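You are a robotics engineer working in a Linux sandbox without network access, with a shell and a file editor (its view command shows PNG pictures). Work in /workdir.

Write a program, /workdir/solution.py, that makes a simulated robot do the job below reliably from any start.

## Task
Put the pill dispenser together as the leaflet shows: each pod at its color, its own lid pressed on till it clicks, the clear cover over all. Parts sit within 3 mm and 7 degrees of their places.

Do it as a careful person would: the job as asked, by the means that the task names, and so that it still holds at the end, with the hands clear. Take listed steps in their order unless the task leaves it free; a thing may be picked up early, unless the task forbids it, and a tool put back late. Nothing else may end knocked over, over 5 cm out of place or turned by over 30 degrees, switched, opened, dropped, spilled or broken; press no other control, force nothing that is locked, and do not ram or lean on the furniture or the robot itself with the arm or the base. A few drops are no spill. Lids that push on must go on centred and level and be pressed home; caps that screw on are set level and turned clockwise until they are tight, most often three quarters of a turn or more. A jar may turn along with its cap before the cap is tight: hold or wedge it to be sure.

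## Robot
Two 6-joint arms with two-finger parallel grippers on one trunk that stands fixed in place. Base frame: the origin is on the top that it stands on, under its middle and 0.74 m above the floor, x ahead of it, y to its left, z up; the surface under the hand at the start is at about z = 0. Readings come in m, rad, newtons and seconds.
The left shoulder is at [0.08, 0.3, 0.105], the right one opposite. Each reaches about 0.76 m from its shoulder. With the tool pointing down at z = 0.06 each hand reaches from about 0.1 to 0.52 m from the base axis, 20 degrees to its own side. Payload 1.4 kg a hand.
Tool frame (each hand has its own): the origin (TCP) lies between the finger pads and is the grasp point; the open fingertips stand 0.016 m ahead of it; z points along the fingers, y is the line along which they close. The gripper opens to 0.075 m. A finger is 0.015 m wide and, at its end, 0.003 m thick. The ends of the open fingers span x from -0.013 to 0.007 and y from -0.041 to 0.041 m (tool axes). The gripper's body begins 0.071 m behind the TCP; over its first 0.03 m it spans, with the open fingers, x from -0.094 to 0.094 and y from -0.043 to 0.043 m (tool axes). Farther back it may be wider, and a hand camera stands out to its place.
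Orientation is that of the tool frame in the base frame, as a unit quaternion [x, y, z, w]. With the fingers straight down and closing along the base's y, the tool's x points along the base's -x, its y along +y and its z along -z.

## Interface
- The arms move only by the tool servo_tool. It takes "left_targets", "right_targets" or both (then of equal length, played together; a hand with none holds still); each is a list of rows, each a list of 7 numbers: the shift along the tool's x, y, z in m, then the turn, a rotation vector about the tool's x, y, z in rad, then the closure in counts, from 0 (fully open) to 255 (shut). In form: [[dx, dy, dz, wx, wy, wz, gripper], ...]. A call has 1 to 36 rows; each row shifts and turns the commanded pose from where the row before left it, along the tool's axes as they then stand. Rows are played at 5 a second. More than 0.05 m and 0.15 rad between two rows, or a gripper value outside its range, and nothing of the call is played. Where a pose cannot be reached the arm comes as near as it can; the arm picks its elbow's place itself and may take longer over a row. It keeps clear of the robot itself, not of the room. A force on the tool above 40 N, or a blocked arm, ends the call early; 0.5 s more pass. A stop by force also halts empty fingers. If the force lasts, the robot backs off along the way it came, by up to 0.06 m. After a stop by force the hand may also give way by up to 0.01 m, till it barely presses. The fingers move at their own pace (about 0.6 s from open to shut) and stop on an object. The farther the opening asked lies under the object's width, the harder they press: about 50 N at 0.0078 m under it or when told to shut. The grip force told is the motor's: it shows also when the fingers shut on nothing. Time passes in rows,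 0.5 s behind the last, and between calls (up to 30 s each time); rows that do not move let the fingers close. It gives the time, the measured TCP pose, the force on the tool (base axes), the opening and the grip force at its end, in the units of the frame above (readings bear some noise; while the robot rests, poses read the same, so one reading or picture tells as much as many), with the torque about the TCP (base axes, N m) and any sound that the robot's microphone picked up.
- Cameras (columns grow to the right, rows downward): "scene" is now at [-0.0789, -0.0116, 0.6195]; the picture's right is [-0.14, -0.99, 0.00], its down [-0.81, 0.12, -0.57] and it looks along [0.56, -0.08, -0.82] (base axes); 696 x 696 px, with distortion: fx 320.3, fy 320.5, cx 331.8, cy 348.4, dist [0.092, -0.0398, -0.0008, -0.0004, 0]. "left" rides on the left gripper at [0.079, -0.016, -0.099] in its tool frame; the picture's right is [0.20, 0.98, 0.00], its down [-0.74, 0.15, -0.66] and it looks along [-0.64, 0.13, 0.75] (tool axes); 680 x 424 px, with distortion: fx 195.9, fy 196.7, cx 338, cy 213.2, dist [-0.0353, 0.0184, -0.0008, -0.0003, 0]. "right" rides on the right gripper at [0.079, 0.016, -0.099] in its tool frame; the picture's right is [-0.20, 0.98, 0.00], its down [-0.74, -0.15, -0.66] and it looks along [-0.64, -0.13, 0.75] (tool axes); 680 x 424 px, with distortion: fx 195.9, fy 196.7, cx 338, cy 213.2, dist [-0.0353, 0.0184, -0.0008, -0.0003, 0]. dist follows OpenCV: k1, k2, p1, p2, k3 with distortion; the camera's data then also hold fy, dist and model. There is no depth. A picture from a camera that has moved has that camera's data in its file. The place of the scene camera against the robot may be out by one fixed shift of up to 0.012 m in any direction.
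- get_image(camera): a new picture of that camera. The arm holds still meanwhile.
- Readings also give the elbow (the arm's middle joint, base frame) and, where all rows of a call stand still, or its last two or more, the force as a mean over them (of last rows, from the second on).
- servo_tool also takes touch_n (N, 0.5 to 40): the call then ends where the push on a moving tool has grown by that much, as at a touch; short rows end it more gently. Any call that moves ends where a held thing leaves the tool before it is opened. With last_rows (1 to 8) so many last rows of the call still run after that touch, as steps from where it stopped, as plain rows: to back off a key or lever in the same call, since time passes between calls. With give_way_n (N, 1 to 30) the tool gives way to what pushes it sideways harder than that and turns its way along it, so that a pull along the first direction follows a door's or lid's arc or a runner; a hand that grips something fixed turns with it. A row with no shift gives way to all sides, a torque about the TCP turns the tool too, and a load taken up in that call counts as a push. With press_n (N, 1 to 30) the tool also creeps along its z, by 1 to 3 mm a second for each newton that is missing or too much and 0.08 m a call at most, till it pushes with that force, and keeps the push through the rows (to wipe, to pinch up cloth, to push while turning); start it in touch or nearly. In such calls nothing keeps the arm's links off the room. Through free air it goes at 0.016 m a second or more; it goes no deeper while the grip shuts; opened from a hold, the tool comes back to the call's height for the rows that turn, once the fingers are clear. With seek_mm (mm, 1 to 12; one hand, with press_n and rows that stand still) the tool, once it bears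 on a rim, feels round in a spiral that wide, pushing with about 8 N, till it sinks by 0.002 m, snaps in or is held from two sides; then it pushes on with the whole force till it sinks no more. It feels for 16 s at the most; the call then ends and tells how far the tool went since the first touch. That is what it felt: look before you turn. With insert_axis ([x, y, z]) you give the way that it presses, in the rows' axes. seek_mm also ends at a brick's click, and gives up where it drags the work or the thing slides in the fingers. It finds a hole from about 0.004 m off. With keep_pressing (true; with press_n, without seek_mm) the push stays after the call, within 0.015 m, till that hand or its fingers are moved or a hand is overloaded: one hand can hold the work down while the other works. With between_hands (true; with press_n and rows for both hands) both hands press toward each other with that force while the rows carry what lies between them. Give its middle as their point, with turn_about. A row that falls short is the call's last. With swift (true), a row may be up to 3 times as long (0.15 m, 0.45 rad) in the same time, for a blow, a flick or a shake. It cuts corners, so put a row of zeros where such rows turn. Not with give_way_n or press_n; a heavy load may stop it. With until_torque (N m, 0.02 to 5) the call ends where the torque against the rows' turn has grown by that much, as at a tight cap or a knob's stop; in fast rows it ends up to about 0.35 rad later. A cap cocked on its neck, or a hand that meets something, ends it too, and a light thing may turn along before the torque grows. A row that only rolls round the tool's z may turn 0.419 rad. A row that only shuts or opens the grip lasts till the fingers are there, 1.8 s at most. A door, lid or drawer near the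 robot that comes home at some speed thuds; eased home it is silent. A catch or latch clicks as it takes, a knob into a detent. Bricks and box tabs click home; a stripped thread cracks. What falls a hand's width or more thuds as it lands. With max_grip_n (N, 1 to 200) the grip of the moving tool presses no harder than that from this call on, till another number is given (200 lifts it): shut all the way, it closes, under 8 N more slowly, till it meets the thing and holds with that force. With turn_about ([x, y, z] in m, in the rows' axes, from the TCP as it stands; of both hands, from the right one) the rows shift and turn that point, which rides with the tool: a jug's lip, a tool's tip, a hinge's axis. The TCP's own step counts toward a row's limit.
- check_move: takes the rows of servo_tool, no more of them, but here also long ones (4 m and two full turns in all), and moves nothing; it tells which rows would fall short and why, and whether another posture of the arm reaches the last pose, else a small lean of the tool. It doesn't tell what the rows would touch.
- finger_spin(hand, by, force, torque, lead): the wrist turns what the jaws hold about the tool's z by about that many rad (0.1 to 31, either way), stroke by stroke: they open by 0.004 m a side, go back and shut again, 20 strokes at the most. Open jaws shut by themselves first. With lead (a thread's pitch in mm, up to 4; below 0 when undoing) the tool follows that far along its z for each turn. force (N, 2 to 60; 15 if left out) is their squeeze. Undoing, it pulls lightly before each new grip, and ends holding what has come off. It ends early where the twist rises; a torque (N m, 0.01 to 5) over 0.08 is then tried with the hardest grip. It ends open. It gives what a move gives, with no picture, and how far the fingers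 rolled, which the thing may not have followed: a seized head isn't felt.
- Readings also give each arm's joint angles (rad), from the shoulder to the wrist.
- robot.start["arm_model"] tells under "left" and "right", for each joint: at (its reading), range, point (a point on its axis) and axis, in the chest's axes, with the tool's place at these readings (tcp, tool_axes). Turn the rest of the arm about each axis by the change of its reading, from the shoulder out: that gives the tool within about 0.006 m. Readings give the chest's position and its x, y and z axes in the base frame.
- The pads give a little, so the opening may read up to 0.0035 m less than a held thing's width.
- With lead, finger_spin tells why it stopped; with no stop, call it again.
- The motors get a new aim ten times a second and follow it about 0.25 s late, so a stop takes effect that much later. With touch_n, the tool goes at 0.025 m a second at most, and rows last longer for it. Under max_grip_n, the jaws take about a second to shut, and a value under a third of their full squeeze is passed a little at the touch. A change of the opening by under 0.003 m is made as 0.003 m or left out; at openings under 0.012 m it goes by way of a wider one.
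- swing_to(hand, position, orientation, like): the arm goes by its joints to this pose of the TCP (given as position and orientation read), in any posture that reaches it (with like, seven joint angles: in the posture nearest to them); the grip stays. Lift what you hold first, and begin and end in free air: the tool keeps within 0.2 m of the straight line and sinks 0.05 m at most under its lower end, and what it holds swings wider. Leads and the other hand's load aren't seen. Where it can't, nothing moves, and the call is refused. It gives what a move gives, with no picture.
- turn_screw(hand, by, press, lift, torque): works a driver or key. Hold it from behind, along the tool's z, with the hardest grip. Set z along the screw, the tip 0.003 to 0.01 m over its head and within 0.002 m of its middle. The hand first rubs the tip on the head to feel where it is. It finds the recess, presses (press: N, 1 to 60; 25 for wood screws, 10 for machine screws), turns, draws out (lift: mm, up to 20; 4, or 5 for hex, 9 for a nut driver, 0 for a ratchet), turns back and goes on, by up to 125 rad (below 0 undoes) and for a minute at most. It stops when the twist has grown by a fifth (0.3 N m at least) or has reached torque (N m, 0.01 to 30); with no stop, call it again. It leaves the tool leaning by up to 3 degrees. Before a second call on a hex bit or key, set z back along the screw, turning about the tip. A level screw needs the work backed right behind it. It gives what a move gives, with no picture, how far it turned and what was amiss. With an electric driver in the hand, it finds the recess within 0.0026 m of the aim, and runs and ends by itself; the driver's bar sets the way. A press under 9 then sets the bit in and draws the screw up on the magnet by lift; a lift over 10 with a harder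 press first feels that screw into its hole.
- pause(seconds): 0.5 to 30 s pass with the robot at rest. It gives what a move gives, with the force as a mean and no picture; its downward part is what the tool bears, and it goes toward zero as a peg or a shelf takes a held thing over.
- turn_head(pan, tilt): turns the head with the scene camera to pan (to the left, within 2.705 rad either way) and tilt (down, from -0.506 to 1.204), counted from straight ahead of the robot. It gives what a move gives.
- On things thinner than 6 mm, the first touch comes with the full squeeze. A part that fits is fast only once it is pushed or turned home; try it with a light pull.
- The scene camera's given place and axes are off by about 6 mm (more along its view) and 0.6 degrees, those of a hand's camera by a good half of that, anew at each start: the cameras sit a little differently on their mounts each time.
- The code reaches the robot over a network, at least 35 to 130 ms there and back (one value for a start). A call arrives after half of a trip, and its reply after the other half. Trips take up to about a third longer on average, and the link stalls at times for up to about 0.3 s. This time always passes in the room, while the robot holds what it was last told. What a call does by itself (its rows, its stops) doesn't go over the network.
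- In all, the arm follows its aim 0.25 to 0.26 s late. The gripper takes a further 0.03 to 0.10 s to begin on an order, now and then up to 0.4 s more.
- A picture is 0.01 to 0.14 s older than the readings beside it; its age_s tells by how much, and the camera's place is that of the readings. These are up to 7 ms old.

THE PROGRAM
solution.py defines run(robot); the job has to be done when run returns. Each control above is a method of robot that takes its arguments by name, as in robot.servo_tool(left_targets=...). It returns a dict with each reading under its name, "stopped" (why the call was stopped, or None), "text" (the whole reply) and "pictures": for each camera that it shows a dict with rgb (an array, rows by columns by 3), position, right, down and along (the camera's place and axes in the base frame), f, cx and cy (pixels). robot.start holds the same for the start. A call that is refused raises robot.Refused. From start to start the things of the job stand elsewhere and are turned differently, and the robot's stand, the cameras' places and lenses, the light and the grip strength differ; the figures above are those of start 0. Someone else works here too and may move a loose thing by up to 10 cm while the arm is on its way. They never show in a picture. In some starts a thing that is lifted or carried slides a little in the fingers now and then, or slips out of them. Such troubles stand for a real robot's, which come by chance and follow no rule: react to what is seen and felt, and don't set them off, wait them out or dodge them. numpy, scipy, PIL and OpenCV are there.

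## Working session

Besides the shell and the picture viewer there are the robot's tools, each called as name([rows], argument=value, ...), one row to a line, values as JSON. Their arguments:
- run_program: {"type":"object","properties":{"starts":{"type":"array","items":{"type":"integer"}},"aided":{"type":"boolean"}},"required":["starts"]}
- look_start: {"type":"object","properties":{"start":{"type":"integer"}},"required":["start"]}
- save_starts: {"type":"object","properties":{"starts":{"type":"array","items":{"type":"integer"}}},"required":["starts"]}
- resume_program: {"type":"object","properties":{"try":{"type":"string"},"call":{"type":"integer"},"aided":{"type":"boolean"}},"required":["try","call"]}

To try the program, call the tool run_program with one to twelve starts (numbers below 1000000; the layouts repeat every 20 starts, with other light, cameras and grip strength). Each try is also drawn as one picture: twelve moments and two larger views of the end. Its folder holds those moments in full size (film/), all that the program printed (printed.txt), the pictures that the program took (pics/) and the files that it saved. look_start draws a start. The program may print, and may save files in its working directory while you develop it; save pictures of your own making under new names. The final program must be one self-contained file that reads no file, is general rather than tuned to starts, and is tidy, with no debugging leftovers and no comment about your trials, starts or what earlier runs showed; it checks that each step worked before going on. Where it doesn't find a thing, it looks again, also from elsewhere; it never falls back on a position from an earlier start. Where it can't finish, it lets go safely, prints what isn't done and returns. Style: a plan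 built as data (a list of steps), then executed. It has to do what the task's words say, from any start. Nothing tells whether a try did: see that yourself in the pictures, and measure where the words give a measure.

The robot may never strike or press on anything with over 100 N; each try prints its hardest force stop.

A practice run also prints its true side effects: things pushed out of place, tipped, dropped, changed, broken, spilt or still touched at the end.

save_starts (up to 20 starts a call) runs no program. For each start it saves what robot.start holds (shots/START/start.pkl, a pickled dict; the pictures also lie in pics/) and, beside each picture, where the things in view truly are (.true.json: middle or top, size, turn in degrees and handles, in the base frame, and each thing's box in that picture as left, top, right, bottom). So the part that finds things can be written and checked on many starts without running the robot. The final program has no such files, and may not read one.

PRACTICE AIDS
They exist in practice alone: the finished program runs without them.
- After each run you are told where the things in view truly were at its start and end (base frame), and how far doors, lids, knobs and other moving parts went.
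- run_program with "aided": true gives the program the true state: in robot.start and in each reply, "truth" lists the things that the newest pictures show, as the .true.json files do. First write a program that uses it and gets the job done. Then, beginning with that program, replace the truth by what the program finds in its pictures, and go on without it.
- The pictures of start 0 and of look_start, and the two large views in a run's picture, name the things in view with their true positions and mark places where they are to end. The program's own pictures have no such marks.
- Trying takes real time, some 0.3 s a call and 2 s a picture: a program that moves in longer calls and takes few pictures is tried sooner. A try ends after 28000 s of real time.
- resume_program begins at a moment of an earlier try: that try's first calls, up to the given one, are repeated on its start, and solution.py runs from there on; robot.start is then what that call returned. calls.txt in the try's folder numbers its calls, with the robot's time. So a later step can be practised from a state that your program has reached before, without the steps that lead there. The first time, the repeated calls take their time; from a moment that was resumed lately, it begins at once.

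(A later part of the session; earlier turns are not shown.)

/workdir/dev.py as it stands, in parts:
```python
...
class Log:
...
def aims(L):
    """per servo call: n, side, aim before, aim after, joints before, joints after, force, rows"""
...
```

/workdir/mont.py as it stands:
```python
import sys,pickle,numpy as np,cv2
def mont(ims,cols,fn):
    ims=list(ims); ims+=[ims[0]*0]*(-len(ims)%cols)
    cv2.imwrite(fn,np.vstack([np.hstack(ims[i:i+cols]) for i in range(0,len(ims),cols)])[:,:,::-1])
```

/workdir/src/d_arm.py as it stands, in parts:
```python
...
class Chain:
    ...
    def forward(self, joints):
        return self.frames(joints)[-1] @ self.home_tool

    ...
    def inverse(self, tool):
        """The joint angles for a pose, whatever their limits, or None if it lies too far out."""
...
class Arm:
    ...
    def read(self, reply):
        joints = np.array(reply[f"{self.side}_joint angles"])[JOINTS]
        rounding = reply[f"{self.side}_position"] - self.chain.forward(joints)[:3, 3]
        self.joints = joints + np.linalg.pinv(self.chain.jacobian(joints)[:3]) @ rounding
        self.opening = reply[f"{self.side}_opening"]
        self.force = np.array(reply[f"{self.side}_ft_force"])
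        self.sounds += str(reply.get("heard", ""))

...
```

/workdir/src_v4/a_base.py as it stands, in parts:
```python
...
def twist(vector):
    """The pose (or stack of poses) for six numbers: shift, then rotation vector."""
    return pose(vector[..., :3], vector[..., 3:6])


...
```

```bash
cd /workdir && cat > c8.py <<'E'
exec(open('dev.py').read())
for run in ('025_start65','025_start55','025_start59','025_start61'):
    L=Log(run); AA=aims(L)
    for s in ('left','right'):
        A=[a for a in AA if a['s']==s and a['n']<815]; ch=A[0]['arm'].chain
        if run.endswith('65'):
            A=[a for a in A if a['n']>=298]; T0=None
            for dec in (None,3,4,5):
                arm=A[0]['arm']; arm.read(L.log[297][2]); T=ch.forward(arm.joints); out=[]
                for a in A:
                    if a['n']==298: continue
                    for r in a['k'][s+'_targets']: T=T@twist(np.array(r[:6]) if dec is None else np.round(r[:6],dec))
                    if abs(abs(a['a1'][0])-.6)<.03 and abs(a['a1'][3]-1.33)<.05: out.append((a['q1']-ch.inverse(T))*1e3)
                print(s,dec,np.array(out)[[0,len(out)//2,-1]].round().astype(int).tolist())
        else:
            E=np.array([(a['q1']-a['a1'])*1e3 for a in A if len(a['k'][s+'_targets'])>8 and a['a1'] is not None])
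            print(run,s,[np.median(x,0).round().astype(int).tolist() for x in np.array_split(E,3)])
E
python3 c8.py
```

```text
left None [[-6, 4, -4, 7, 5, 0], [10, -3, -19, 20, 10, 21], [28, -25, -16, 27, 7, 36]]
left 3 [[-2, 29, -29, 6, 10, 9], [99, 205, -259, 46, 113, 162], [237, 335, -416, 34, 195, 338]]
left 4 [[-3, 3, -1, 5, 5, 3], [2, -3, 1, -3, 5, 8], [5, -16, 13, -16, 1, 3]]
left 5 [[-6, 4, -4, 7, 5, 0], [10, -3, -16, 17, 10, 21], [27, -25, -10, 22, 8, 35]]
right None [[3, 4, -4, 11, 1, -6], [-3, 12, -9, 5, 6, 7], [-25, 23, -45, 30, -1, -16]]
right 3 [[1, 4, -6, 15, -1, -9], [-22, -90, 48, 37, 64, 11], [-84, -167, 132, 17, 125, -23]]
right 4 [[3, 3, -4, 12, 1, -6], [1, -2, 0, 8, 8, 12], [-2, -6, 11, 2, 4, 4]]
right 5 [[3, 4, -4, 11, 1, -6], [-3, 12, -7, 3, 6, 7], [-24, 24, -42, 26, -1, -16]]
025_start55 left [[1, -2, -3, 8, -2, -5], [-2, 2, -5, 11, -3, -3], [-2, 0, -2, 6, 0, -2]]
025_start55 right [[-1, -3, 1, 4, -1, 0], [-1, -4, 4, 2, -1, -3], [-1, 2, 7, -4, 4, -2]]
025_start59 left [[0, -3, 1, 8, 2, 0], [1, -10, 19, -3, -3, -5], [1, -11, 18, -5, -3, -3]]
025_start59 right [[-2, -3, 3, 2, 3, 0], [-1, -2, 4, 3, -4, -7], [1, -1, 6, 0, -3, -3]]
025_start61 left [[1, 0, -2, 4, 0, 0], [0, 2, 0, 1, 2, -4], [1, -3, 8, -6, 0, -4]]
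025_start61 right [[2, -5, 2, 3, 4, 11], [1, -3, 12, -1, -2, 5], [4, -6, 19, -9, 4, 2]]
```

```bash
cd /workdir && ls && wc -l src/* && cat src/d_arm.py
```

```text
__pycache__
c0.py
c1.py
c2.py
c3.py
c4.py
c5.py
c6.py
c7.py
c8.py
covers.pkl
d1.py
d2.py
dev.py
devtail.py
exp1.py
exp2.py
exp3.py
exp4.py
exp5.py
exp6.py
exp7.py
exp8.py
exp9.py
g1.py
g2.py
g3.py
g4.py
g5.py
g6.py
geo.py
h1.py
holders.pkl
k1.py
kin.py
lids.pkl
lint.py
mk.sh
ml.py
ml2.py
mont.py
mv.py
n1.py
n2.py
n3.py
n4.py
n5.py
n6.py
n7.py
n8.py
n9.py
nv.sh
o1.py
o2.py
ok.py
p1.py
p2.py
pics
q1.py
q2.py
q3.py
q4.py
q5.py
q6.py
q7.py
r1.py
r2.py
rp.py
rp0.py
runs
sh.sh
shots
solution.py
src
src_v1
src_v2
src_v3
src_v4
st.py
start0
sub.py
survey.py
t1.py
t2.py
t3.py
t4.py
tops.pkl
tv.py
v
xlib.py
  128 src/a_base.py
  165 src/b_shapes.py
  468 src/c_vision.py
  301 src/d_arm.py
  398 src/e_bench.py
  161 src/f_plan.py
  327 src/g_job.py
   24 src/z_run.py
 1972 total

# ---------------------------------------------------------------- the arms

JOINTS = [0, 1, 3, 4, 5, 6]  # the third of the seven readings is a dummy
FULL_OPENING = 0.075
FINGERTIP = 0.017  # how far the fingertips stand ahead of the TCP
FINGERS_DOWN = pose(turn=(0, np.pi, 0))
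TRAVEL_HEIGHT = 0.10  # of the TCP above the mat
SINKING = 0.015  # the most that the tool goes down in one row


def angle_about(axis, first, second):
    return np.arctan2(axis @ np.cross(first, second),
                      first @ second - (first @ axis) * (second @ axis))


class Chain:
    """An arm's kinematics: a turntable, three parallel joints, a sideways wrist and a roll."""

    def __init__(self, model, chest):
        self.home, self.limits = np.array(model["at"])[JOINTS], np.array(model["range"])[JOINTS]
        self.points = np.array(model["point"])[JOINTS] + chest
        self.axes = unit(np.array(model["axis"])[JOINTS])
        self.home_tool = pose(np.add(model["tcp"], chest),
                              Rotation.from_matrix(np.transpose(model["tool_axes"])).as_rotvec())
        self.base = self.points[0] * (1, 1, 0)
        wrist = self.points[5] + self.axes[5] * (self.axes[5] @ (self.points[4] - self.points[5]))
        self.wrist = carry(inv(self.home_tool), wrist)
        self.outward = np.cross(self.axes[1], (0, 0, 1))
        joints = np.array([*self.points[1:4], wrist]) - self.base
        in_plane = joints @ self.outward + 1j * joints[:, 2]
        self.shoulder, self.links = in_plane[0], np.diff(in_plane)

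    def frames(self, joints):
        turns = pose(turn=self.axes * (joints - self.home)[:, None])
        turns[:, :3, 3] = self.points - np.einsum("nij,nj->ni", turns[:, :3, :3], self.points)
        for k in range(1, 6):
            turns[k] = turns[k - 1] @ turns[k]
        return turns

    def forward(self, joints):
        return self.frames(joints)[-1] @ self.home_tool

    def jacobian(self, joints, point=(0, 0, 0)):
        """Shift and turn of a point of the tool, in base axes, for each joint's turn."""
        frames = self.frames(joints)
        axes = np.einsum("nij,nj->ni", frames[:, :3, :3], self.axes)
        pivots = np.einsum("nij,nj->ni", frames[:, :3, :3], self.points) + frames[:, :3, 3]
        return np.c_[np.cross(axes, carry(frames[-1] @ self.home_tool, point) - pivots), axes].T

    def levers(self, joints):
        """How far the wrist hangs out beyond each of the three parallel joints."""
        links = self.links * np.exp(-1j * np.cumsum((joints - self.home)[1:4]))
        return np.cumsum(links.real[::-1])[::-1]

    def inverse(self, tool):
        """The joint angles for a pose, whatever their limits, or None if it lies too far out."""
        wrist = carry(tool, self.wrist) - self.base
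        swivel = angle_about(self.axes[0], self.outward, wrist)
        turn = (pose(turn=-swivel * self.axes[0]) @ tool)[:3, :3] @ self.home_tool[:3, :3].T
        pitch_axis, side_axis, roll_axis = self.axes[3:]
        pitch = angle_about(pitch_axis, roll_axis, turn @ roll_axis)
        roll = angle_about(roll_axis, turn.T @ pitch_axis, pitch_axis)
        side = np.arcsin(pitch_axis @ turn @ roll_axis) - np.arcsin(pitch_axis @ roll_axis)
        side *= np.sign(pitch_axis @ np.cross(side_axis, roll_axis))
        upper, fore, last = self.links
        goal = norm(wrist[:2]) + 1j * wrist[2] - last * np.exp(-1j * pitch) - self.shoulder
        cosine = (abs(goal) ** 2 + abs(upper) ** 2 - abs(fore) ** 2) / (2 * abs(goal * upper))
        if abs(cosine) > 1:
            return None
        elbow = goal * abs(upper / goal) * np.exp(1j * np.arccos(cosine))
        bends = np.diff([0, -np.angle(elbow / upper), -np.angle((goal - elbow) / fore), pitch])
        return self.home + np.r_[swivel, wrap(bends), side, roll]


class Arm:
    """One arm with its gripper and camera. Its poses are true ones, as far as they are known."""

    def __init__(self, robot, side):
        self.robot, self.side = robot, side
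        self.sign = 1 if side == "left" else -1
        self.chain = Chain(robot.start["arm_model"][side], robot.start["chest position"])
        self.errors = np.zeros(12)  # joint offsets (6), sag of three joints (3), base shift (3)
        self.trim = np.eye(4)  # what the last sight of the holder adds to these errors
        self.white_balance = 1.0
        self.closure = 0
        self.parked = None  # the bearing at which the arm stands out of the way
        self.partner = None
        self.sounds = ""
        self.read(robot.start)
        self.aim = self.joints.copy()  # the commanded joint angles
        self.mount = (inv(self.chain.forward(self.joints))
                      @ camera_pose(robot.start["pictures"][side]))

    def read(self, reply):
        joints = np.array(reply[f"{self.side}_joint angles"])[JOINTS]
        rounding = reply[f"{self.side}_position"] - self.chain.forward(joints)[:3, 3]
        self.joints = joints + np.linalg.pinv(self.chain.jacobian(joints)[:3]) @ rounding
        self.opening = reply[f"{self.side}_opening"]
        self.force = np.array(reply[f"{self.side}_ft_force"])
        self.sounds += str(reply.get("heard", ""))

    def heard_click(self):
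        """Whether there has been a click since this was last asked."""
        heard, self.sounds = self.sounds, ""
        return "snap" in heard or "click" in heard

    def deflection(self, joints, errors):
        return errors[:6] + np.r_[0, errors[6:9] * self.chain.levers(joints), 0, 0]

    def modelled_tool(self, joints, errors):
        return pose(errors[9:]) @ self.chain.forward(joints + self.deflection(joints, errors))

    def tool(self, joints=None):
        return self.trim @ self.modelled_tool(self.joints if joints is None else joints, self.errors)

    def solve(self, tool, margin=0.01):
        """The joint readings that give this pose, or None if they come too near their limits."""
        target = inv(self.trim) @ tool
        target[:3, 3] -= self.errors[9:]
        true = self.chain.inverse(target)
        if true is None:
            return None
        joints = true - self.deflection(true - self.errors[:6], self.errors)
        low, high = self.chain.limits.T
        return joints if np.all((joints > low + margin) & (joints < high - margin)) else None

    def solve_leaning(self, tool):
        """The joint readings for this place, with the tool leaning outward as far as it must."""
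        axis = np.cross(unit((tool[:3, 3] - self.chain.base) * (1, 1, 0)), (0, 0, 1))
        for lean in np.arange(0, 0.9, 0.02):
            joints = self.solve(tool @ pose(turn=tool[:3, :3].T @ axis * lean), -np.inf)
            if joints is not None:
                allowed = np.clip(joints, *(self.chain.limits + (0.015, -0.015)).T)
                if np.allclose(joints[:5], allowed[:5]):
                    return allowed
        raise Trouble(f"the {self.side} arm cannot reach {tool[:3, 3].round(2)}")

    def polar(self, bearing, radius, height, yaw=0.0, pitch=0.0):
        """A pose of the tool, given from this arm's base."""
        return (upright(self.chain.base, bearing) @ upright((radius, 0, height), yaw)
                @ FINGERS_DOWN @ pose(turn=(0, -pitch, 0)))

    def path(self, waypoints, speed):
        """Poses that lead through joint waypoints, at most `speed` metres from one to the next."""
        way = [self.aim]
        for goal in waypoints:
            motion = np.array([self.chain.jacobian(at) @ (goal - way[-1]) for at in (way[-1], goal)])
            count = max(norm(motion[:, :3], axis=1).max() / speed, -motion[:, 2].min() / SINKING,
                        norm(motion[:, 3:], axis=1).max() / 0.13, 1)
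            way += list(np.linspace(way[-1], goal, int(np.ceil(count)) + 1)[1:])
        return [self.chain.forward(joints) for joints in way]

    def rows(self, poses):
        return [[*map(float, untwist(inv(a) @ b)), self.closure] for a, b in zip(poses, poses[1:])]

    def send(self, control, rows):
        try:
            return control(**{f"{self.side}_targets": rows})
        except self.robot.Refused as refusal:
            raise Trouble(f"the {self.side} arm refused: {refusal}") from refusal

    def play(self, waypoints, speed=0.035, rest=1):
        """Move through joint waypoints, then stand still for `rest` rows."""
        waypoints = [np.clip(w, *(self.chain.limits + (0.004, -0.004)).T) for w in waypoints]
        rows = self.rows(self.path(waypoints + waypoints[-1:] * rest, speed))
        for first in range(0, len(rows), 36):
            reply = self.send(self.robot.servo_tool, rows[first:first + 36])
            self.read(reply)
            if reply["stopped"] or "out of reach" in reply["text"]:
                # The commanded pose is now the measured one; after a stop, for both arms.
                for arm in (self, self.partner) if reply["stopped"] else (self,):
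                    arm.read(reply)
                    arm.aim = arm.joints.copy()
                raise Trouble(reply["stopped"] or f"the {self.side} arm fell short")
        self.aim = waypoints[-1]

    def ease_off(self):
        """Stop pushing, by aiming at where the arm is."""
        self.play([self.joints])

    def move(self, *tools, speed=0.015, rest=1):
        self.play([self.solve_leaning(tool) for tool in tools], speed, rest)

    def lag(self, point=(0, 0, FINGERTIP)):
        """The way from where a point of the tool is to where it is commanded to be."""
        return carry(self.tool(self.aim), point) - carry(self.tool(), point)

    def shifted(self, joints, shift):
        """The joint angles that shift the tool from this posture without turning it."""
        return self.solve_leaning(pose(shift) @ self.tool(joints))

    def sideways(self):
        """The direction in which the turntable moves the tool toward the other arm."""
        return self.sign * unit(np.cross(self.tool()[:3, 3] - self.chain.base, UP))

    def over(self, tool, height):
        """The pose this much higher; close by the arm's base, also drawn back from that."""
        radial, back = (tool[:3, 3] - self.chain.base)[:2], tool[:3, 2] / tool[2, 2]
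        cramped = norm(radial) < 0.16 and back[:2] @ radial > 0
        return pose(height * (back if cramped else UP)) @ tool

    def route(self, tool, floor):
        """Joint waypoints that go up to the height `floor`, across, and down to a pose."""
        def lifted(joints, share=1.0):
            place = self.tool(joints)
            rise = floor - place[2, 3]
            return self.solve_leaning(self.over(place, share * rise)) if rise > 0 else joints

        goal = self.solve_leaning(tool)
        first, last = lifted(self.aim), lifted(goal)
        across = np.linspace(first, last, 2 + int(abs(last - first)[1:5].max() / 0.4))
        return [lifted(self.aim, 0.4), *map(lifted, across), lifted(goal, 0.4), goal]

    def can_go_to(self, tool, floor, leeway=0.0):
        """Whether the route to a pose, and `leeway` round that, is clear of the robot's body."""
        with suppress(Trouble):
            stops = [self.aim, *self.route(tool, floor)]
            way = np.concatenate([np.linspace(a, b, 4)[1:] for a, b in zip(stops, stops[1:])])
            poses = [self.chain.forward(joints) for joints in (self.aim, *way[-32:])]
            poses += list(pose(leeway * AXES[AXES @ UP == 0]) @ poses[-1])
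            text = self.send(self.robot.check_move, self.rows(poses))["text"]
            if "every row is in reach" not in text: note("CHECK", text[:130])
            return "every row is in reach" in text
        return False

    def set_opening(self, opening):
        """Choose the opening for the moves to come."""
        self.closure = int(round(255 * (1 - np.clip(opening / FULL_OPENING, 0, 1))))

    def grip(self, opening):
        self.set_opening(opening)
        self.play([self.aim], rest=2)

    def look(self, mask=True):
        self.trim = np.eye(4)
        reply = self.robot.get_image(camera=self.side)
        self.sounds += str(reply.get("heard", ""))
        view = View(reply["pictures"][self.side], self.tool() @ self.mount, self.white_balance)
        if mask:
            view.mask_gripper(Fingers(self.sign, self.opening), self.tool())
        return view

    def find_mount(self):
        """Find where the camera really sits from how it sees the fingers."""
        view, fingers = self.look(mask=False), Fingers(self.sign, self.opening)
        fingers.outlines = carry(inv(self.mount), fingers.outlines)
        match = fit(view, fingers, view.camera, spread(4, 4, 4, 0.3, 0.3, 0.3), reach=20)
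        if match.share > 0.6:
            self.mount = self.mount @ inv(match.pose) @ view.camera
        return match.share > 0.6


class Calibration:
    """A Kalman filter that learns both arms' errors and the holder's place from sights of it."""

    ARM_SIGMA = np.r_[[0.03] * 6, [0.04] * 3, [0.002] * 3]
    BACKLASH = 0.004

    def __init__(self, arms, holder):
        self.arms = arms
        for arm in arms:
            arm.errors, arm.trim = np.zeros(12), np.eye(4)
        self.state = np.r_[np.zeros(24), holder[:3, 3], yaw_of(holder)]
        self.covariance = np.diag(np.r_[self.ARM_SIGMA, self.ARM_SIGMA, 0.01, 0.01, 0.005, 0.02] ** 2)

    @property
    def holder(self):
        return upright(self.state[24:27], self.state[27])

    def holder_moved(self, holder):
        for index, value in zip((24, 25, 27), (*holder[:2, 3], yaw_of(holder))):
            self.state[index] = value
            self.covariance[index] = self.covariance[:, index] = 0
            self.covariance[index, index] = 0.02 ** 2

    def update(self, arm, view, match):
        """Take in a sight of the holder; set the arm's trim and the view's camera to agree."""
        seen = inv(view.camera) @ match.pose
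        first = 12 * self.arms.index(arm)

        def miss(state):
            camera = arm.modelled_tool(arm.joints, state[first:first + 12]) @ arm.mount
            return untwist(inv(upright(state[24:27], state[27])) @ camera @ seen)

        self.covariance[(24, 25, 27), (24, 25, 27)] += (0.3 * MM) ** 2
        state = self.state
        for _ in range(3):
            now = miss(state)
            slope = np.array([miss(state + step) - now for step in np.eye(28) * 1e-5]).T / 1e-5
            play = slope[:, first:first + 6] * self.BACKLASH
            doubt = slope @ self.covariance @ slope.T + 9 * match.covariance + play @ play.T
            gain = self.covariance @ slope.T @ inv(doubt)
            state = self.state - gain @ (now + slope @ (self.state - state))
        self.state = state
        self.covariance -= gain @ doubt @ gain.T
        for each, errors in zip(self.arms, state[:24].reshape(2, 12)):
            each.errors = errors
        view.camera = self.holder @ inv(seen)
        arm.trim = view.camera @ inv(arm.modelled_tool(arm.joints, arm.errors) @ arm.mount)
```

```bash
cd /workdir && cat src/e_bench.py
```

```text
# ---------------------------------------------------------------- knowing where things are

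SEAT_HEIGHT = {POD: 12 * MM, LID: 34 * MM, CLOSED_POD: 12 * MM, COVER: 12 * MM}
SURE = {POD: 0.43, LID: 0.34, CLOSED_POD: 0.34, COVER: 0.43}  # only an upright part rates so
HEAD_POST = (0.02, 0.0)
PARKING_BEARINGS = (0.6, -0.5)  # outward from straight ahead; each shows what the other hides


@dataclass(eq=False)
class Part:
    name: str
    shape: Shape  # a lid that has clicked on is one piece with its pod, a CLOSED_POD
    color: str = None
    pose: np.ndarray = None  # where it lies loose, if that is known
    last_seen: np.ndarray = None  # where to begin looking for it otherwise
    askew: bool = False  # it may not rest flat on the bench, so it has to be set down there first
    laid_flat: bool = False
    oriented: bool = False  # the pose tells which way round the name on a lid reads
    seated: bool = False

    def lose(self, last_seen):
        self.pose, self.last_seen = None, last_seen
        self.seated = self.oriented = self.laid_flat = False

    def clicked(self, arm):
        """Whether this is a lid that the arm has just clicked on."""
        if not arm.heard_click() or self.shape is not LID:
            return False
        self.shape = CLOSED_POD
        return True

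    def resting(self, up=None):
        """Its pose if it lay flat, with `up` or else with its present top side up."""
        return self.shape.settled(self.pose, up_axis(self.pose) if up is None else up)


class Bench:
    """The arms, the holder and the parts, and the ways of finding them."""

    def __init__(self, robot):
        self.robot = robot
        self.arms = [Arm(robot, "left"), Arm(robot, "right")]
        self.arms[0].partner, self.arms[1].partner = self.arms[::-1]
        self.pods = {color: Part(f"{color} pod", POD, color) for color in COLORS}
        self.lids = {color: Part(f"{color} lid", LID, color) for color in COLORS}
        self.cover = Part("cover", COVER)
        self.parts = [*self.pods.values(), *self.lids.values(), self.cover]
        self.scene_balance, self.scene_trim = 1.0, np.eye(4)
        self.calibration = self.votes = self.order = None
        self.scene = None  # the last view of the whole bench
        self.layout = None  # where the holder stood at first; the mat and leaflet go by that
        self.cover_place = None  # where the cover last stood on the bench

    @property
    def holder(self):
        return self.calibration.holder

    @property
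    def ground(self):
        return self.holder[2, 3] if self.calibration else 0.0

    def seat(self, part):
        """The pose in which a part is to end."""
        x = (self.order.index(part.color) - 3) * POCKET_PITCH if part.color else 0.0
        return self.holder @ pose((x, POCKET_Y, SEAT_HEIGHT[part.shape]))

    def beneath(self, part):
        """The parts that have to be seated before this one."""
        return {LID: [self.pods.get(part.color)], COVER: self.lids.values()}.get(part.shape, [])

    def solids(self, parts):
        """Shapes and poses of those of these parts whose places are known."""
        closed = [self.twin(lid) for lid in self.lids.values() if lid.shape is CLOSED_POD]
        return [(part.shape, self.seat(part) if part.seated else part.pose) for part in parts
                if (part.seated or part.pose is not None) and part not in closed]

    def opaque(self, *without):
        return self.solids(part for part in self.parts if part.color and part not in without)

    def twin(self, part):
        return (self.lids if part.shape is POD else self.pods)[part.color]

    def lookalikes(self, part):
        """The other things of this part's color: its twin, and the label on the holder."""
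        return self.solids([self.twin(part)]) + [(TAG, self.seat(self.pods[part.color]))]

    def room(self, points, without):
        """How far each point lies from the nearest known thing."""
        things = self.solids(part for part in self.parts if part is not without)
        things += [(HOLDER, self.holder), (LEAFLET, self.layout)]
        return np.min([shape.distance(carry(inv(place), points)) for shape, place in things], 0)

    def elbow_room(self, points):
        """How far each point lies from the arms' bases and from the post that bears the head."""
        posts = np.array([arm.chain.base[:2] for arm in self.arms] + [HEAD_POST])
        return norm(points[:, None, :2] - posts, axis=2).min(1)

    def on_bench(self, point):
        """Whether a loose part may lie there: within reach, and short of the leaflet."""
        near = min(norm((point - arm.chain.base)[:2]) for arm in self.arms) < 0.62
        return near and point[0] > -0.1 and carry(inv(self.layout), point)[1] < 0.25

    def off_holder(self, point):
        return self.on_bench(point) and HOLDER.distance(carry(inv(self.holder), point)) > 5 * MM

    def allows(self, grasp, place, leeway):
        """Whether the robot can bring its hand to take or leave a part there."""
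        return grasp.arm.can_go_to(place @ grasp.tool, self.ground + TRAVEL_HEIGHT, leeway)

    def travel(self, arm, tool, height=TRAVEL_HEIGHT):
        arm.parked = None
        arm.play(arm.route(tool, self.ground + height))

    def make_way(self, worker=None, bearing=PARKING_BEARINGS[0]):
        """Park the arms, but for the one that is to work."""
        for arm in self.arms:
            if arm is not worker and arm.parked != bearing:
                self.travel(arm, arm.polar(arm.sign * bearing, 0.19, 0.14, pitch=0.1))
                arm.parked = bearing

    def hover_over(self, point, yaw=0.0):
        """Bring the nearer hand over a point, or as near as it can come, and return its arm."""
        arm = min(self.arms, key=lambda each: norm(point - each.chain.base))
        self.make_way(arm)
        arm.trim, height = np.eye(4), self.ground + TRAVEL_HEIGHT
        arm.set_opening(FULL_OPENING)
        for ahead in (0, 0.04, 0.08, 0.12):
            x, y, _ = point + (ahead, 0, 0) - arm.chain.base
            tool = arm.polar(np.arctan2(y, x), np.clip(np.hypot(x, y), 0.19, 0.45), height, yaw)
            if arm.can_go_to(tool, height, leeway=0.015):
                self.travel(arm, tool)
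                return arm
        raise Trouble(f"no hand can come over {point.round(2)}")

    def look_from_head(self, bearing=PARKING_BEARINGS[0]):
        self.make_way(bearing=bearing)
        picture = self.robot.get_image(camera="scene")["pictures"]["scene"]
        return View(picture, self.scene_trim @ camera_pose(picture), self.scene_balance)

    def survey(self):
        """Find the holder, learn the arms' errors from it, and note where the parts lie."""
        for arm in self.arms:
            arm.find_mount()
        view, holder = self.find_holder()
        self.scene_balance = white_balance(view, holder)
        self.calibration, self.votes = Calibration(self.arms, holder), np.zeros((7, 7))
        self.read_labels(view)
        for arm in self.arms[::-1]:
            self.calibrate(arm)
        self.scene_trim, self.layout = self.holder @ inv(holder), self.holder
        self.scene = self.look_from_head()
        self.take_stock(self.scene)
        if any(part.pose is None for part in self.parts):
            self.take_stock(self.look_from_head(PARKING_BEARINGS[1]))
        note("missing", [part.name for part in self.parts if part.pose is None])

    def read_labels(self, view):
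        """Learn from one more view in which order the colors stand on the holder."""
        self.votes += label_votes(view, self.holder)
        self.order = [COLORS[k] for k in linear_sum_assignment(-self.votes)[1]]
        note("labels", self.order == COLORS, np.diag(self.votes) * 10)

    def find_holder(self):
        """A view from the head that shows the holder, and the holder's pose."""
        grid = twist(np.array(list(product(
            np.arange(0.12, 0.58, 0.015), np.arange(-0.46, 0.47, 0.02), [self.ground],
            [0], [0], np.arange(-160, -19, 8) * DEG))))
        for bearing in PARKING_BEARINGS:
            view = self.look_from_head(bearing)
            guess, _ = search(holder_score(view), grid, spread(10, 6, 0, 0, 0, 4))
            match = fit(view, HOLDER, guess, spread(8, 8, 5, 0.2, 0.2, 3), reach=4)
            note("holder from head", match.share, match.pose)
            if match.share > 0.3:
                return view, level(match.pose)
        raise Trouble("the holder is nowhere to be seen")

    def search_holder(self, arm, view, tolerance, hiding=()):
        """The share and the best match of the holder, for a hand that may be `tolerance` astray."""
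        tool, rated = arm.tool(), []
        for match in holder_matches(view, self.holder, tool, hiding):
            if (match.count > 70 and apart(match.pose @ inv(self.holder) @ tool, tool) < tolerance
                    and labels_agree(view, match.pose, self.order)):
                rated.append((match.share, match))
                if match.share > 0.65:
                    break
        note("WIDE", arm.side, [(round(s, 2), m.count) for s, m in rated])
        return best_of(rated)

    def sight_holder(self, arm, view, hiding=()):
        """Set the arm's pose right by the holder in its picture. False if that does not show."""
        hiding = self.opaque() + list(hiding)
        match = fit(view, HOLDER, self.holder, spread(2, 2, 1, 0.2, 0.3, 0.7), None, hiding, 8)
        share = match.share * (match.count > 30 and labels_agree(view, match.pose, self.order))
        # Glare on the cover hides true edges and adds false ones.
        through_cover = all(part.seated for part in self.beneath(self.cover))
        if share < (0.4 if through_cover else 0.6):
            far_share, far_match = self.search_holder(arm, view, 0.02, hiding)
            share, match = best_of([(share, match), (far_share - 0.1, far_match)])
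        note("holder", arm.side, share, match.count, inv(self.holder) @ match.pose)
        if share > 0.4:
            self.calibration.update(arm, view, match)
        return share > 0.4

    def calibrate(self, arm):
        """Learn the arm's errors from sights of the holder in several postures."""
        self.make_way(arm)
        x, y, _ = self.holder[:3, 3] - arm.chain.base
        bearing, radius = np.arctan2(y, x), np.clip(np.hypot(x, y) - 0.03, 0.24, 0.38)
        facing = np.clip(wrap(yaw_of(self.holder) + np.pi / 2 - bearing), -0.9, 0.9)
        along, sights = facing - np.copysign(1.4, facing), 0
        for reach, yaw, pitch in ((radius, facing, 0), (radius, along, 0), (0.2, facing, 0.1),
                                  (radius - 0.06, (facing + along) / 2, 0.25)):
            self.travel(arm, arm.polar(bearing, reach, self.ground + TRAVEL_HEIGHT, yaw, pitch))
            view = arm.look()
            share, match = self.search_holder(arm, view, 0.03 if sights else 0.06)
            if share > 0.45:
                note("holder", arm.side, share, match.count, inv(self.holder) @ match.pose)
                self.calibration.update(arm, view, match)
                if not sights:
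                    arm.white_balance *= white_balance(view, self.holder)
                self.read_labels(view)
                sights += 1
        note("errors", arm.errors * 1e3, self.holder)
        if sights < 2:
            raise Trouble(f"the holder does not show to the {arm.side} hand's camera")

    def take_stock(self, view):
        """Note the places of the parts not yet found that a view from the head shows."""
        for color in COLORS:
            pair = self.pods[color], self.lids[color]
            finds = [(value, part, match.pose) for part in pair if part.pose is None
                     for value, match in find_upright(view, part.shape, color, self.ground,
                                                      self.off_holder, spread(10, 10, 2, 3, 3, 15))]
            for value, part, place in sorted(finds, key=lambda find: -find[0]):
                vacant = all(apart(place, taken) > 0.02 for _, taken in self.solids(pair))
                if value > 0.3 and part.pose is None and vacant:
                    part.pose = place
        if self.cover.pose is None:
            self.find_cover(view)

    def find_cover(self, view):
        """Note the cover's place, if a view from the head shows it standing on the bench."""
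        grid = np.array(list(product(np.arange(-0.16, 0.161, 0.008), np.arange(-0.15, 0.25, 0.006),
                                     [0], [0], [0], np.arange(-60, 61, 4) * DEG)))
        score = cover_score(view, self.opaque() + [(HOLDER, self.holder)], (3, 6))
        place, value = search(score, self.layout @ twist(grid), spread(4, 3, 0, 0, 0, 2))
        note("cover from head", value, place)
        if value > 0.55:
            self.cover.pose = self.cover_place = place
        return value > 0.55

    def hunt(self, part):
        """Look for a pod or lid whose place is not known, however and wherever it may lie."""
        self.scene, visited = self.look_from_head(), []
        for lead in self.leads(part):
            if any(norm(lead - point) < 0.03 for point in visited):
                continue
            visited.append(lead)
            views = []
            for yaw in (-1.0, 1.0):
                with suppress(Trouble):
                    views.append(self.look_by_holder(self.hover_over(lead, yaw)))
            value, place = best_of(find_tumbled(
                views, part.shape, part.color, self.ground, self.lookalikes(part),
                lambda point: self.on_bench(point) and norm((point - lead)[:2]) < 0.11))
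            note("hunt", part.name, lead * 1e3, value, place, truth_of(part))
            if value > 0.25:
                part.pose, part.askew = place, True
                part.seated = (part.shape is not LID and apart(place, self.seat(part)) < 0.012
                               and tilt_of(place) < 25 * DEG and self.is_seated(part))
                return
        self.twin(part).pose = None  # it may have been mistaken for its twin
        raise Trouble("it is nowhere to be seen")

    def leads(self, part):
        """Points worth a close look: where the part last was, then wherever its color shows."""
        if part.last_seen is not None:
            yield part.last_seen[:3, 3]
        for view in self.overviews():
            lines = sight_lines(view, part.shape, part.color, self.ground, self.lookalikes(part))
            yield from [low for low, _ in lines if self.on_bench(low)][:4]

    def overviews(self):
        yield self.scene
        yield self.look_from_head(PARKING_BEARINGS[1])
        for arm, bearing in product(self.arms, (1.1, 0.4, -0.3, -1.0)):
            self.make_way(arm)
            self.travel(arm, arm.polar(arm.sign * bearing, 0.21, self.ground + 0.17))
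            yield arm.look()

    def look_by_holder(self, arm):
        """A view from the hand, set right by the holder if that is near."""
        view = arm.look()
        if HOLDER.distance(carry(inv(self.holder), arm.tool()[:3, 3])) < 0.11:
            self.sight_holder(arm, view)
        return view

    def sight_part(self, arm, part):
        """Find a loose part with the hand's camera, at or near its last known place."""
        expected = part.pose
        view = self.look_by_holder(arm) if part.askew else arm.look()
        if part is self.cover:
            value, place = (1.0, expected) if part.askew else fit_cover(
                view, raised(expected, self.ground - expected[2, 3]), spread(8, 6, 1, 0, 0, 3),
                self.opaque() + [(HOLDER, self.holder)])
        elif part.askew:
            value, place = track(view, part.shape, part.color, expected, self.lookalikes(part))
        else:
            value, place = self.match_upright(view, part)
        note("sight", part.name, value, place, "ASKEW" * part.askew)
        if value < (0.2 if part.askew else SURE[part.shape]):
            part.lose(expected)
            raise Trouble("it is no longer where it was")
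        part.pose = facing_like(place, expected)
        if part in self.lids.values() and not part.askew:
            along, against = lettering(view, part.shape, place, DAYS[part.color])
            if max(along, against) > 0.65:
                part.pose, part.oriented = place if along > against else place @ HALF_TURN, True

    def match_upright(self, view, part):
        """The rating and pose of the best match to a pod or lid near its last known place."""
        others = self.lookalikes(part)
        value, flat = best_of(find_upright(
            view, part.shape, part.color, part.pose[2, 3],
            lambda point: norm(point - part.pose[:3, 3]) < 0.14 and self.off_holder(point),
            spread(10, 10, 4, 0.3, 0.3, 15), others))
        if flat is None:
            return 0.0, None
        free = fit(view, part.shape, flat.pose, spread(4, 4, 3, 8, 8, 5), part.color)
        if not part.laid_flat and free.share > flat.share + 0.08 and tilt_of(free.pose) > 6 * DEG:
            value = rating(view, part.shape, free, part.color, others)
            part.askew = bool(value > SURE[part.shape])
            return value, free.pose
        return value, level(flat.pose)

    def shows_seated(self, arm, part, least):
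        """Whether a hand's camera shows at least this share of a pod's edges on its seat."""
        view = arm.look()
        self.sight_holder(arm, view, [(part.shape, self.seat(part))])
        match = fit(view, part.shape, self.seat(part), spread(3, 3, 4, 5, 5, 4), part.color,
                    self.opaque(part) + [(HOLDER, self.holder)])
        off = inv(self.seat(part)) @ match.pose
        note("seated?", part.name, match.share, off, truth_of(part))
        slack = 1 if part.shape is POD else 2  # a closed pod shows fewer edges
        return (match.share > least and off[2, 3] < slack * 2.6 * MM
                and tilt_of(off) < slack * 6 * DEG)

    def names_show(self, lids):
        """Whether the name on each of these lids shows on its seat, from one side or another."""
        unread = list(lids)
        for yaw, lid in product((0.0, 1.0, -1.0), lids):
            if lid in unread:
                view = self.look_by_holder(self.hover_over(self.seat(lid)[:3, 3], yaw))
                unread = [each for each in unread if 0.5 > lettering(
                    view, each.shape, self.seat(each), DAYS[each.color]).max()]
                note("unread", [each.color for each in unread])
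        return not unread

    def touch(self, part, spot=(0, 0), force=8):
        """Push with the fingertips on a spot of a part that is on its seat.

        Returns how far the spot stands above where it should.
        """
        spot = (*spot, part.shape.height)
        arm = self.hover_over(carry(self.seat(part), spot))
        self.look_by_holder(arm)
        top, tip = carry(self.seat(part), spot), carry(arm.tool(), (0, 0, FINGERTIP))
        arm.grip(0.012)
        on_top = pose(top - tip) @ arm.tool()
        with suppress(Trouble):
            for height in np.arange(24, -11 - 0.7 * force, -4) * MM:
                arm.move(raised(on_top, height), speed=0.005)
                note("touch", height * 1e3, arm.force)
                if part.clicked(arm) or arm.force[2] > force:
                    break
        gap = carry(arm.tool(), (0, 0, FINGERTIP))[2] - top[2]
        note("gap", part.name, gap * 1e3, truth_of(part))
        arm.move(raised(on_top, 0.03), speed=0.01)
        part.clicked(arm)
        return gap

    def is_seated(self, part):
        """Whether a look from above finds a pod on its seat; a closed one is also felt."""
        if part.shape is POD:
            return self.shows_seated(self.hover_over(self.seat(part)[:3, 3]), part, 0.5)
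        return self.names_show([part]) and abs(self.touch(part)) < 3.5 * MM

    def check_seated(self, parts, arm=None):
        """Check that pods are on their seats; a clear sight from where `arm` stands will do."""
        for part in parts:
            part.seated = bool(arm and self.shows_seated(arm, part, 0.8) or self.is_seated(part))
            if not part.seated:
                part.lose(self.seat(part))
        for part in parts:
            if not part.seated:
                raise Trouble(f"the {part.name} is not on its seat")
```

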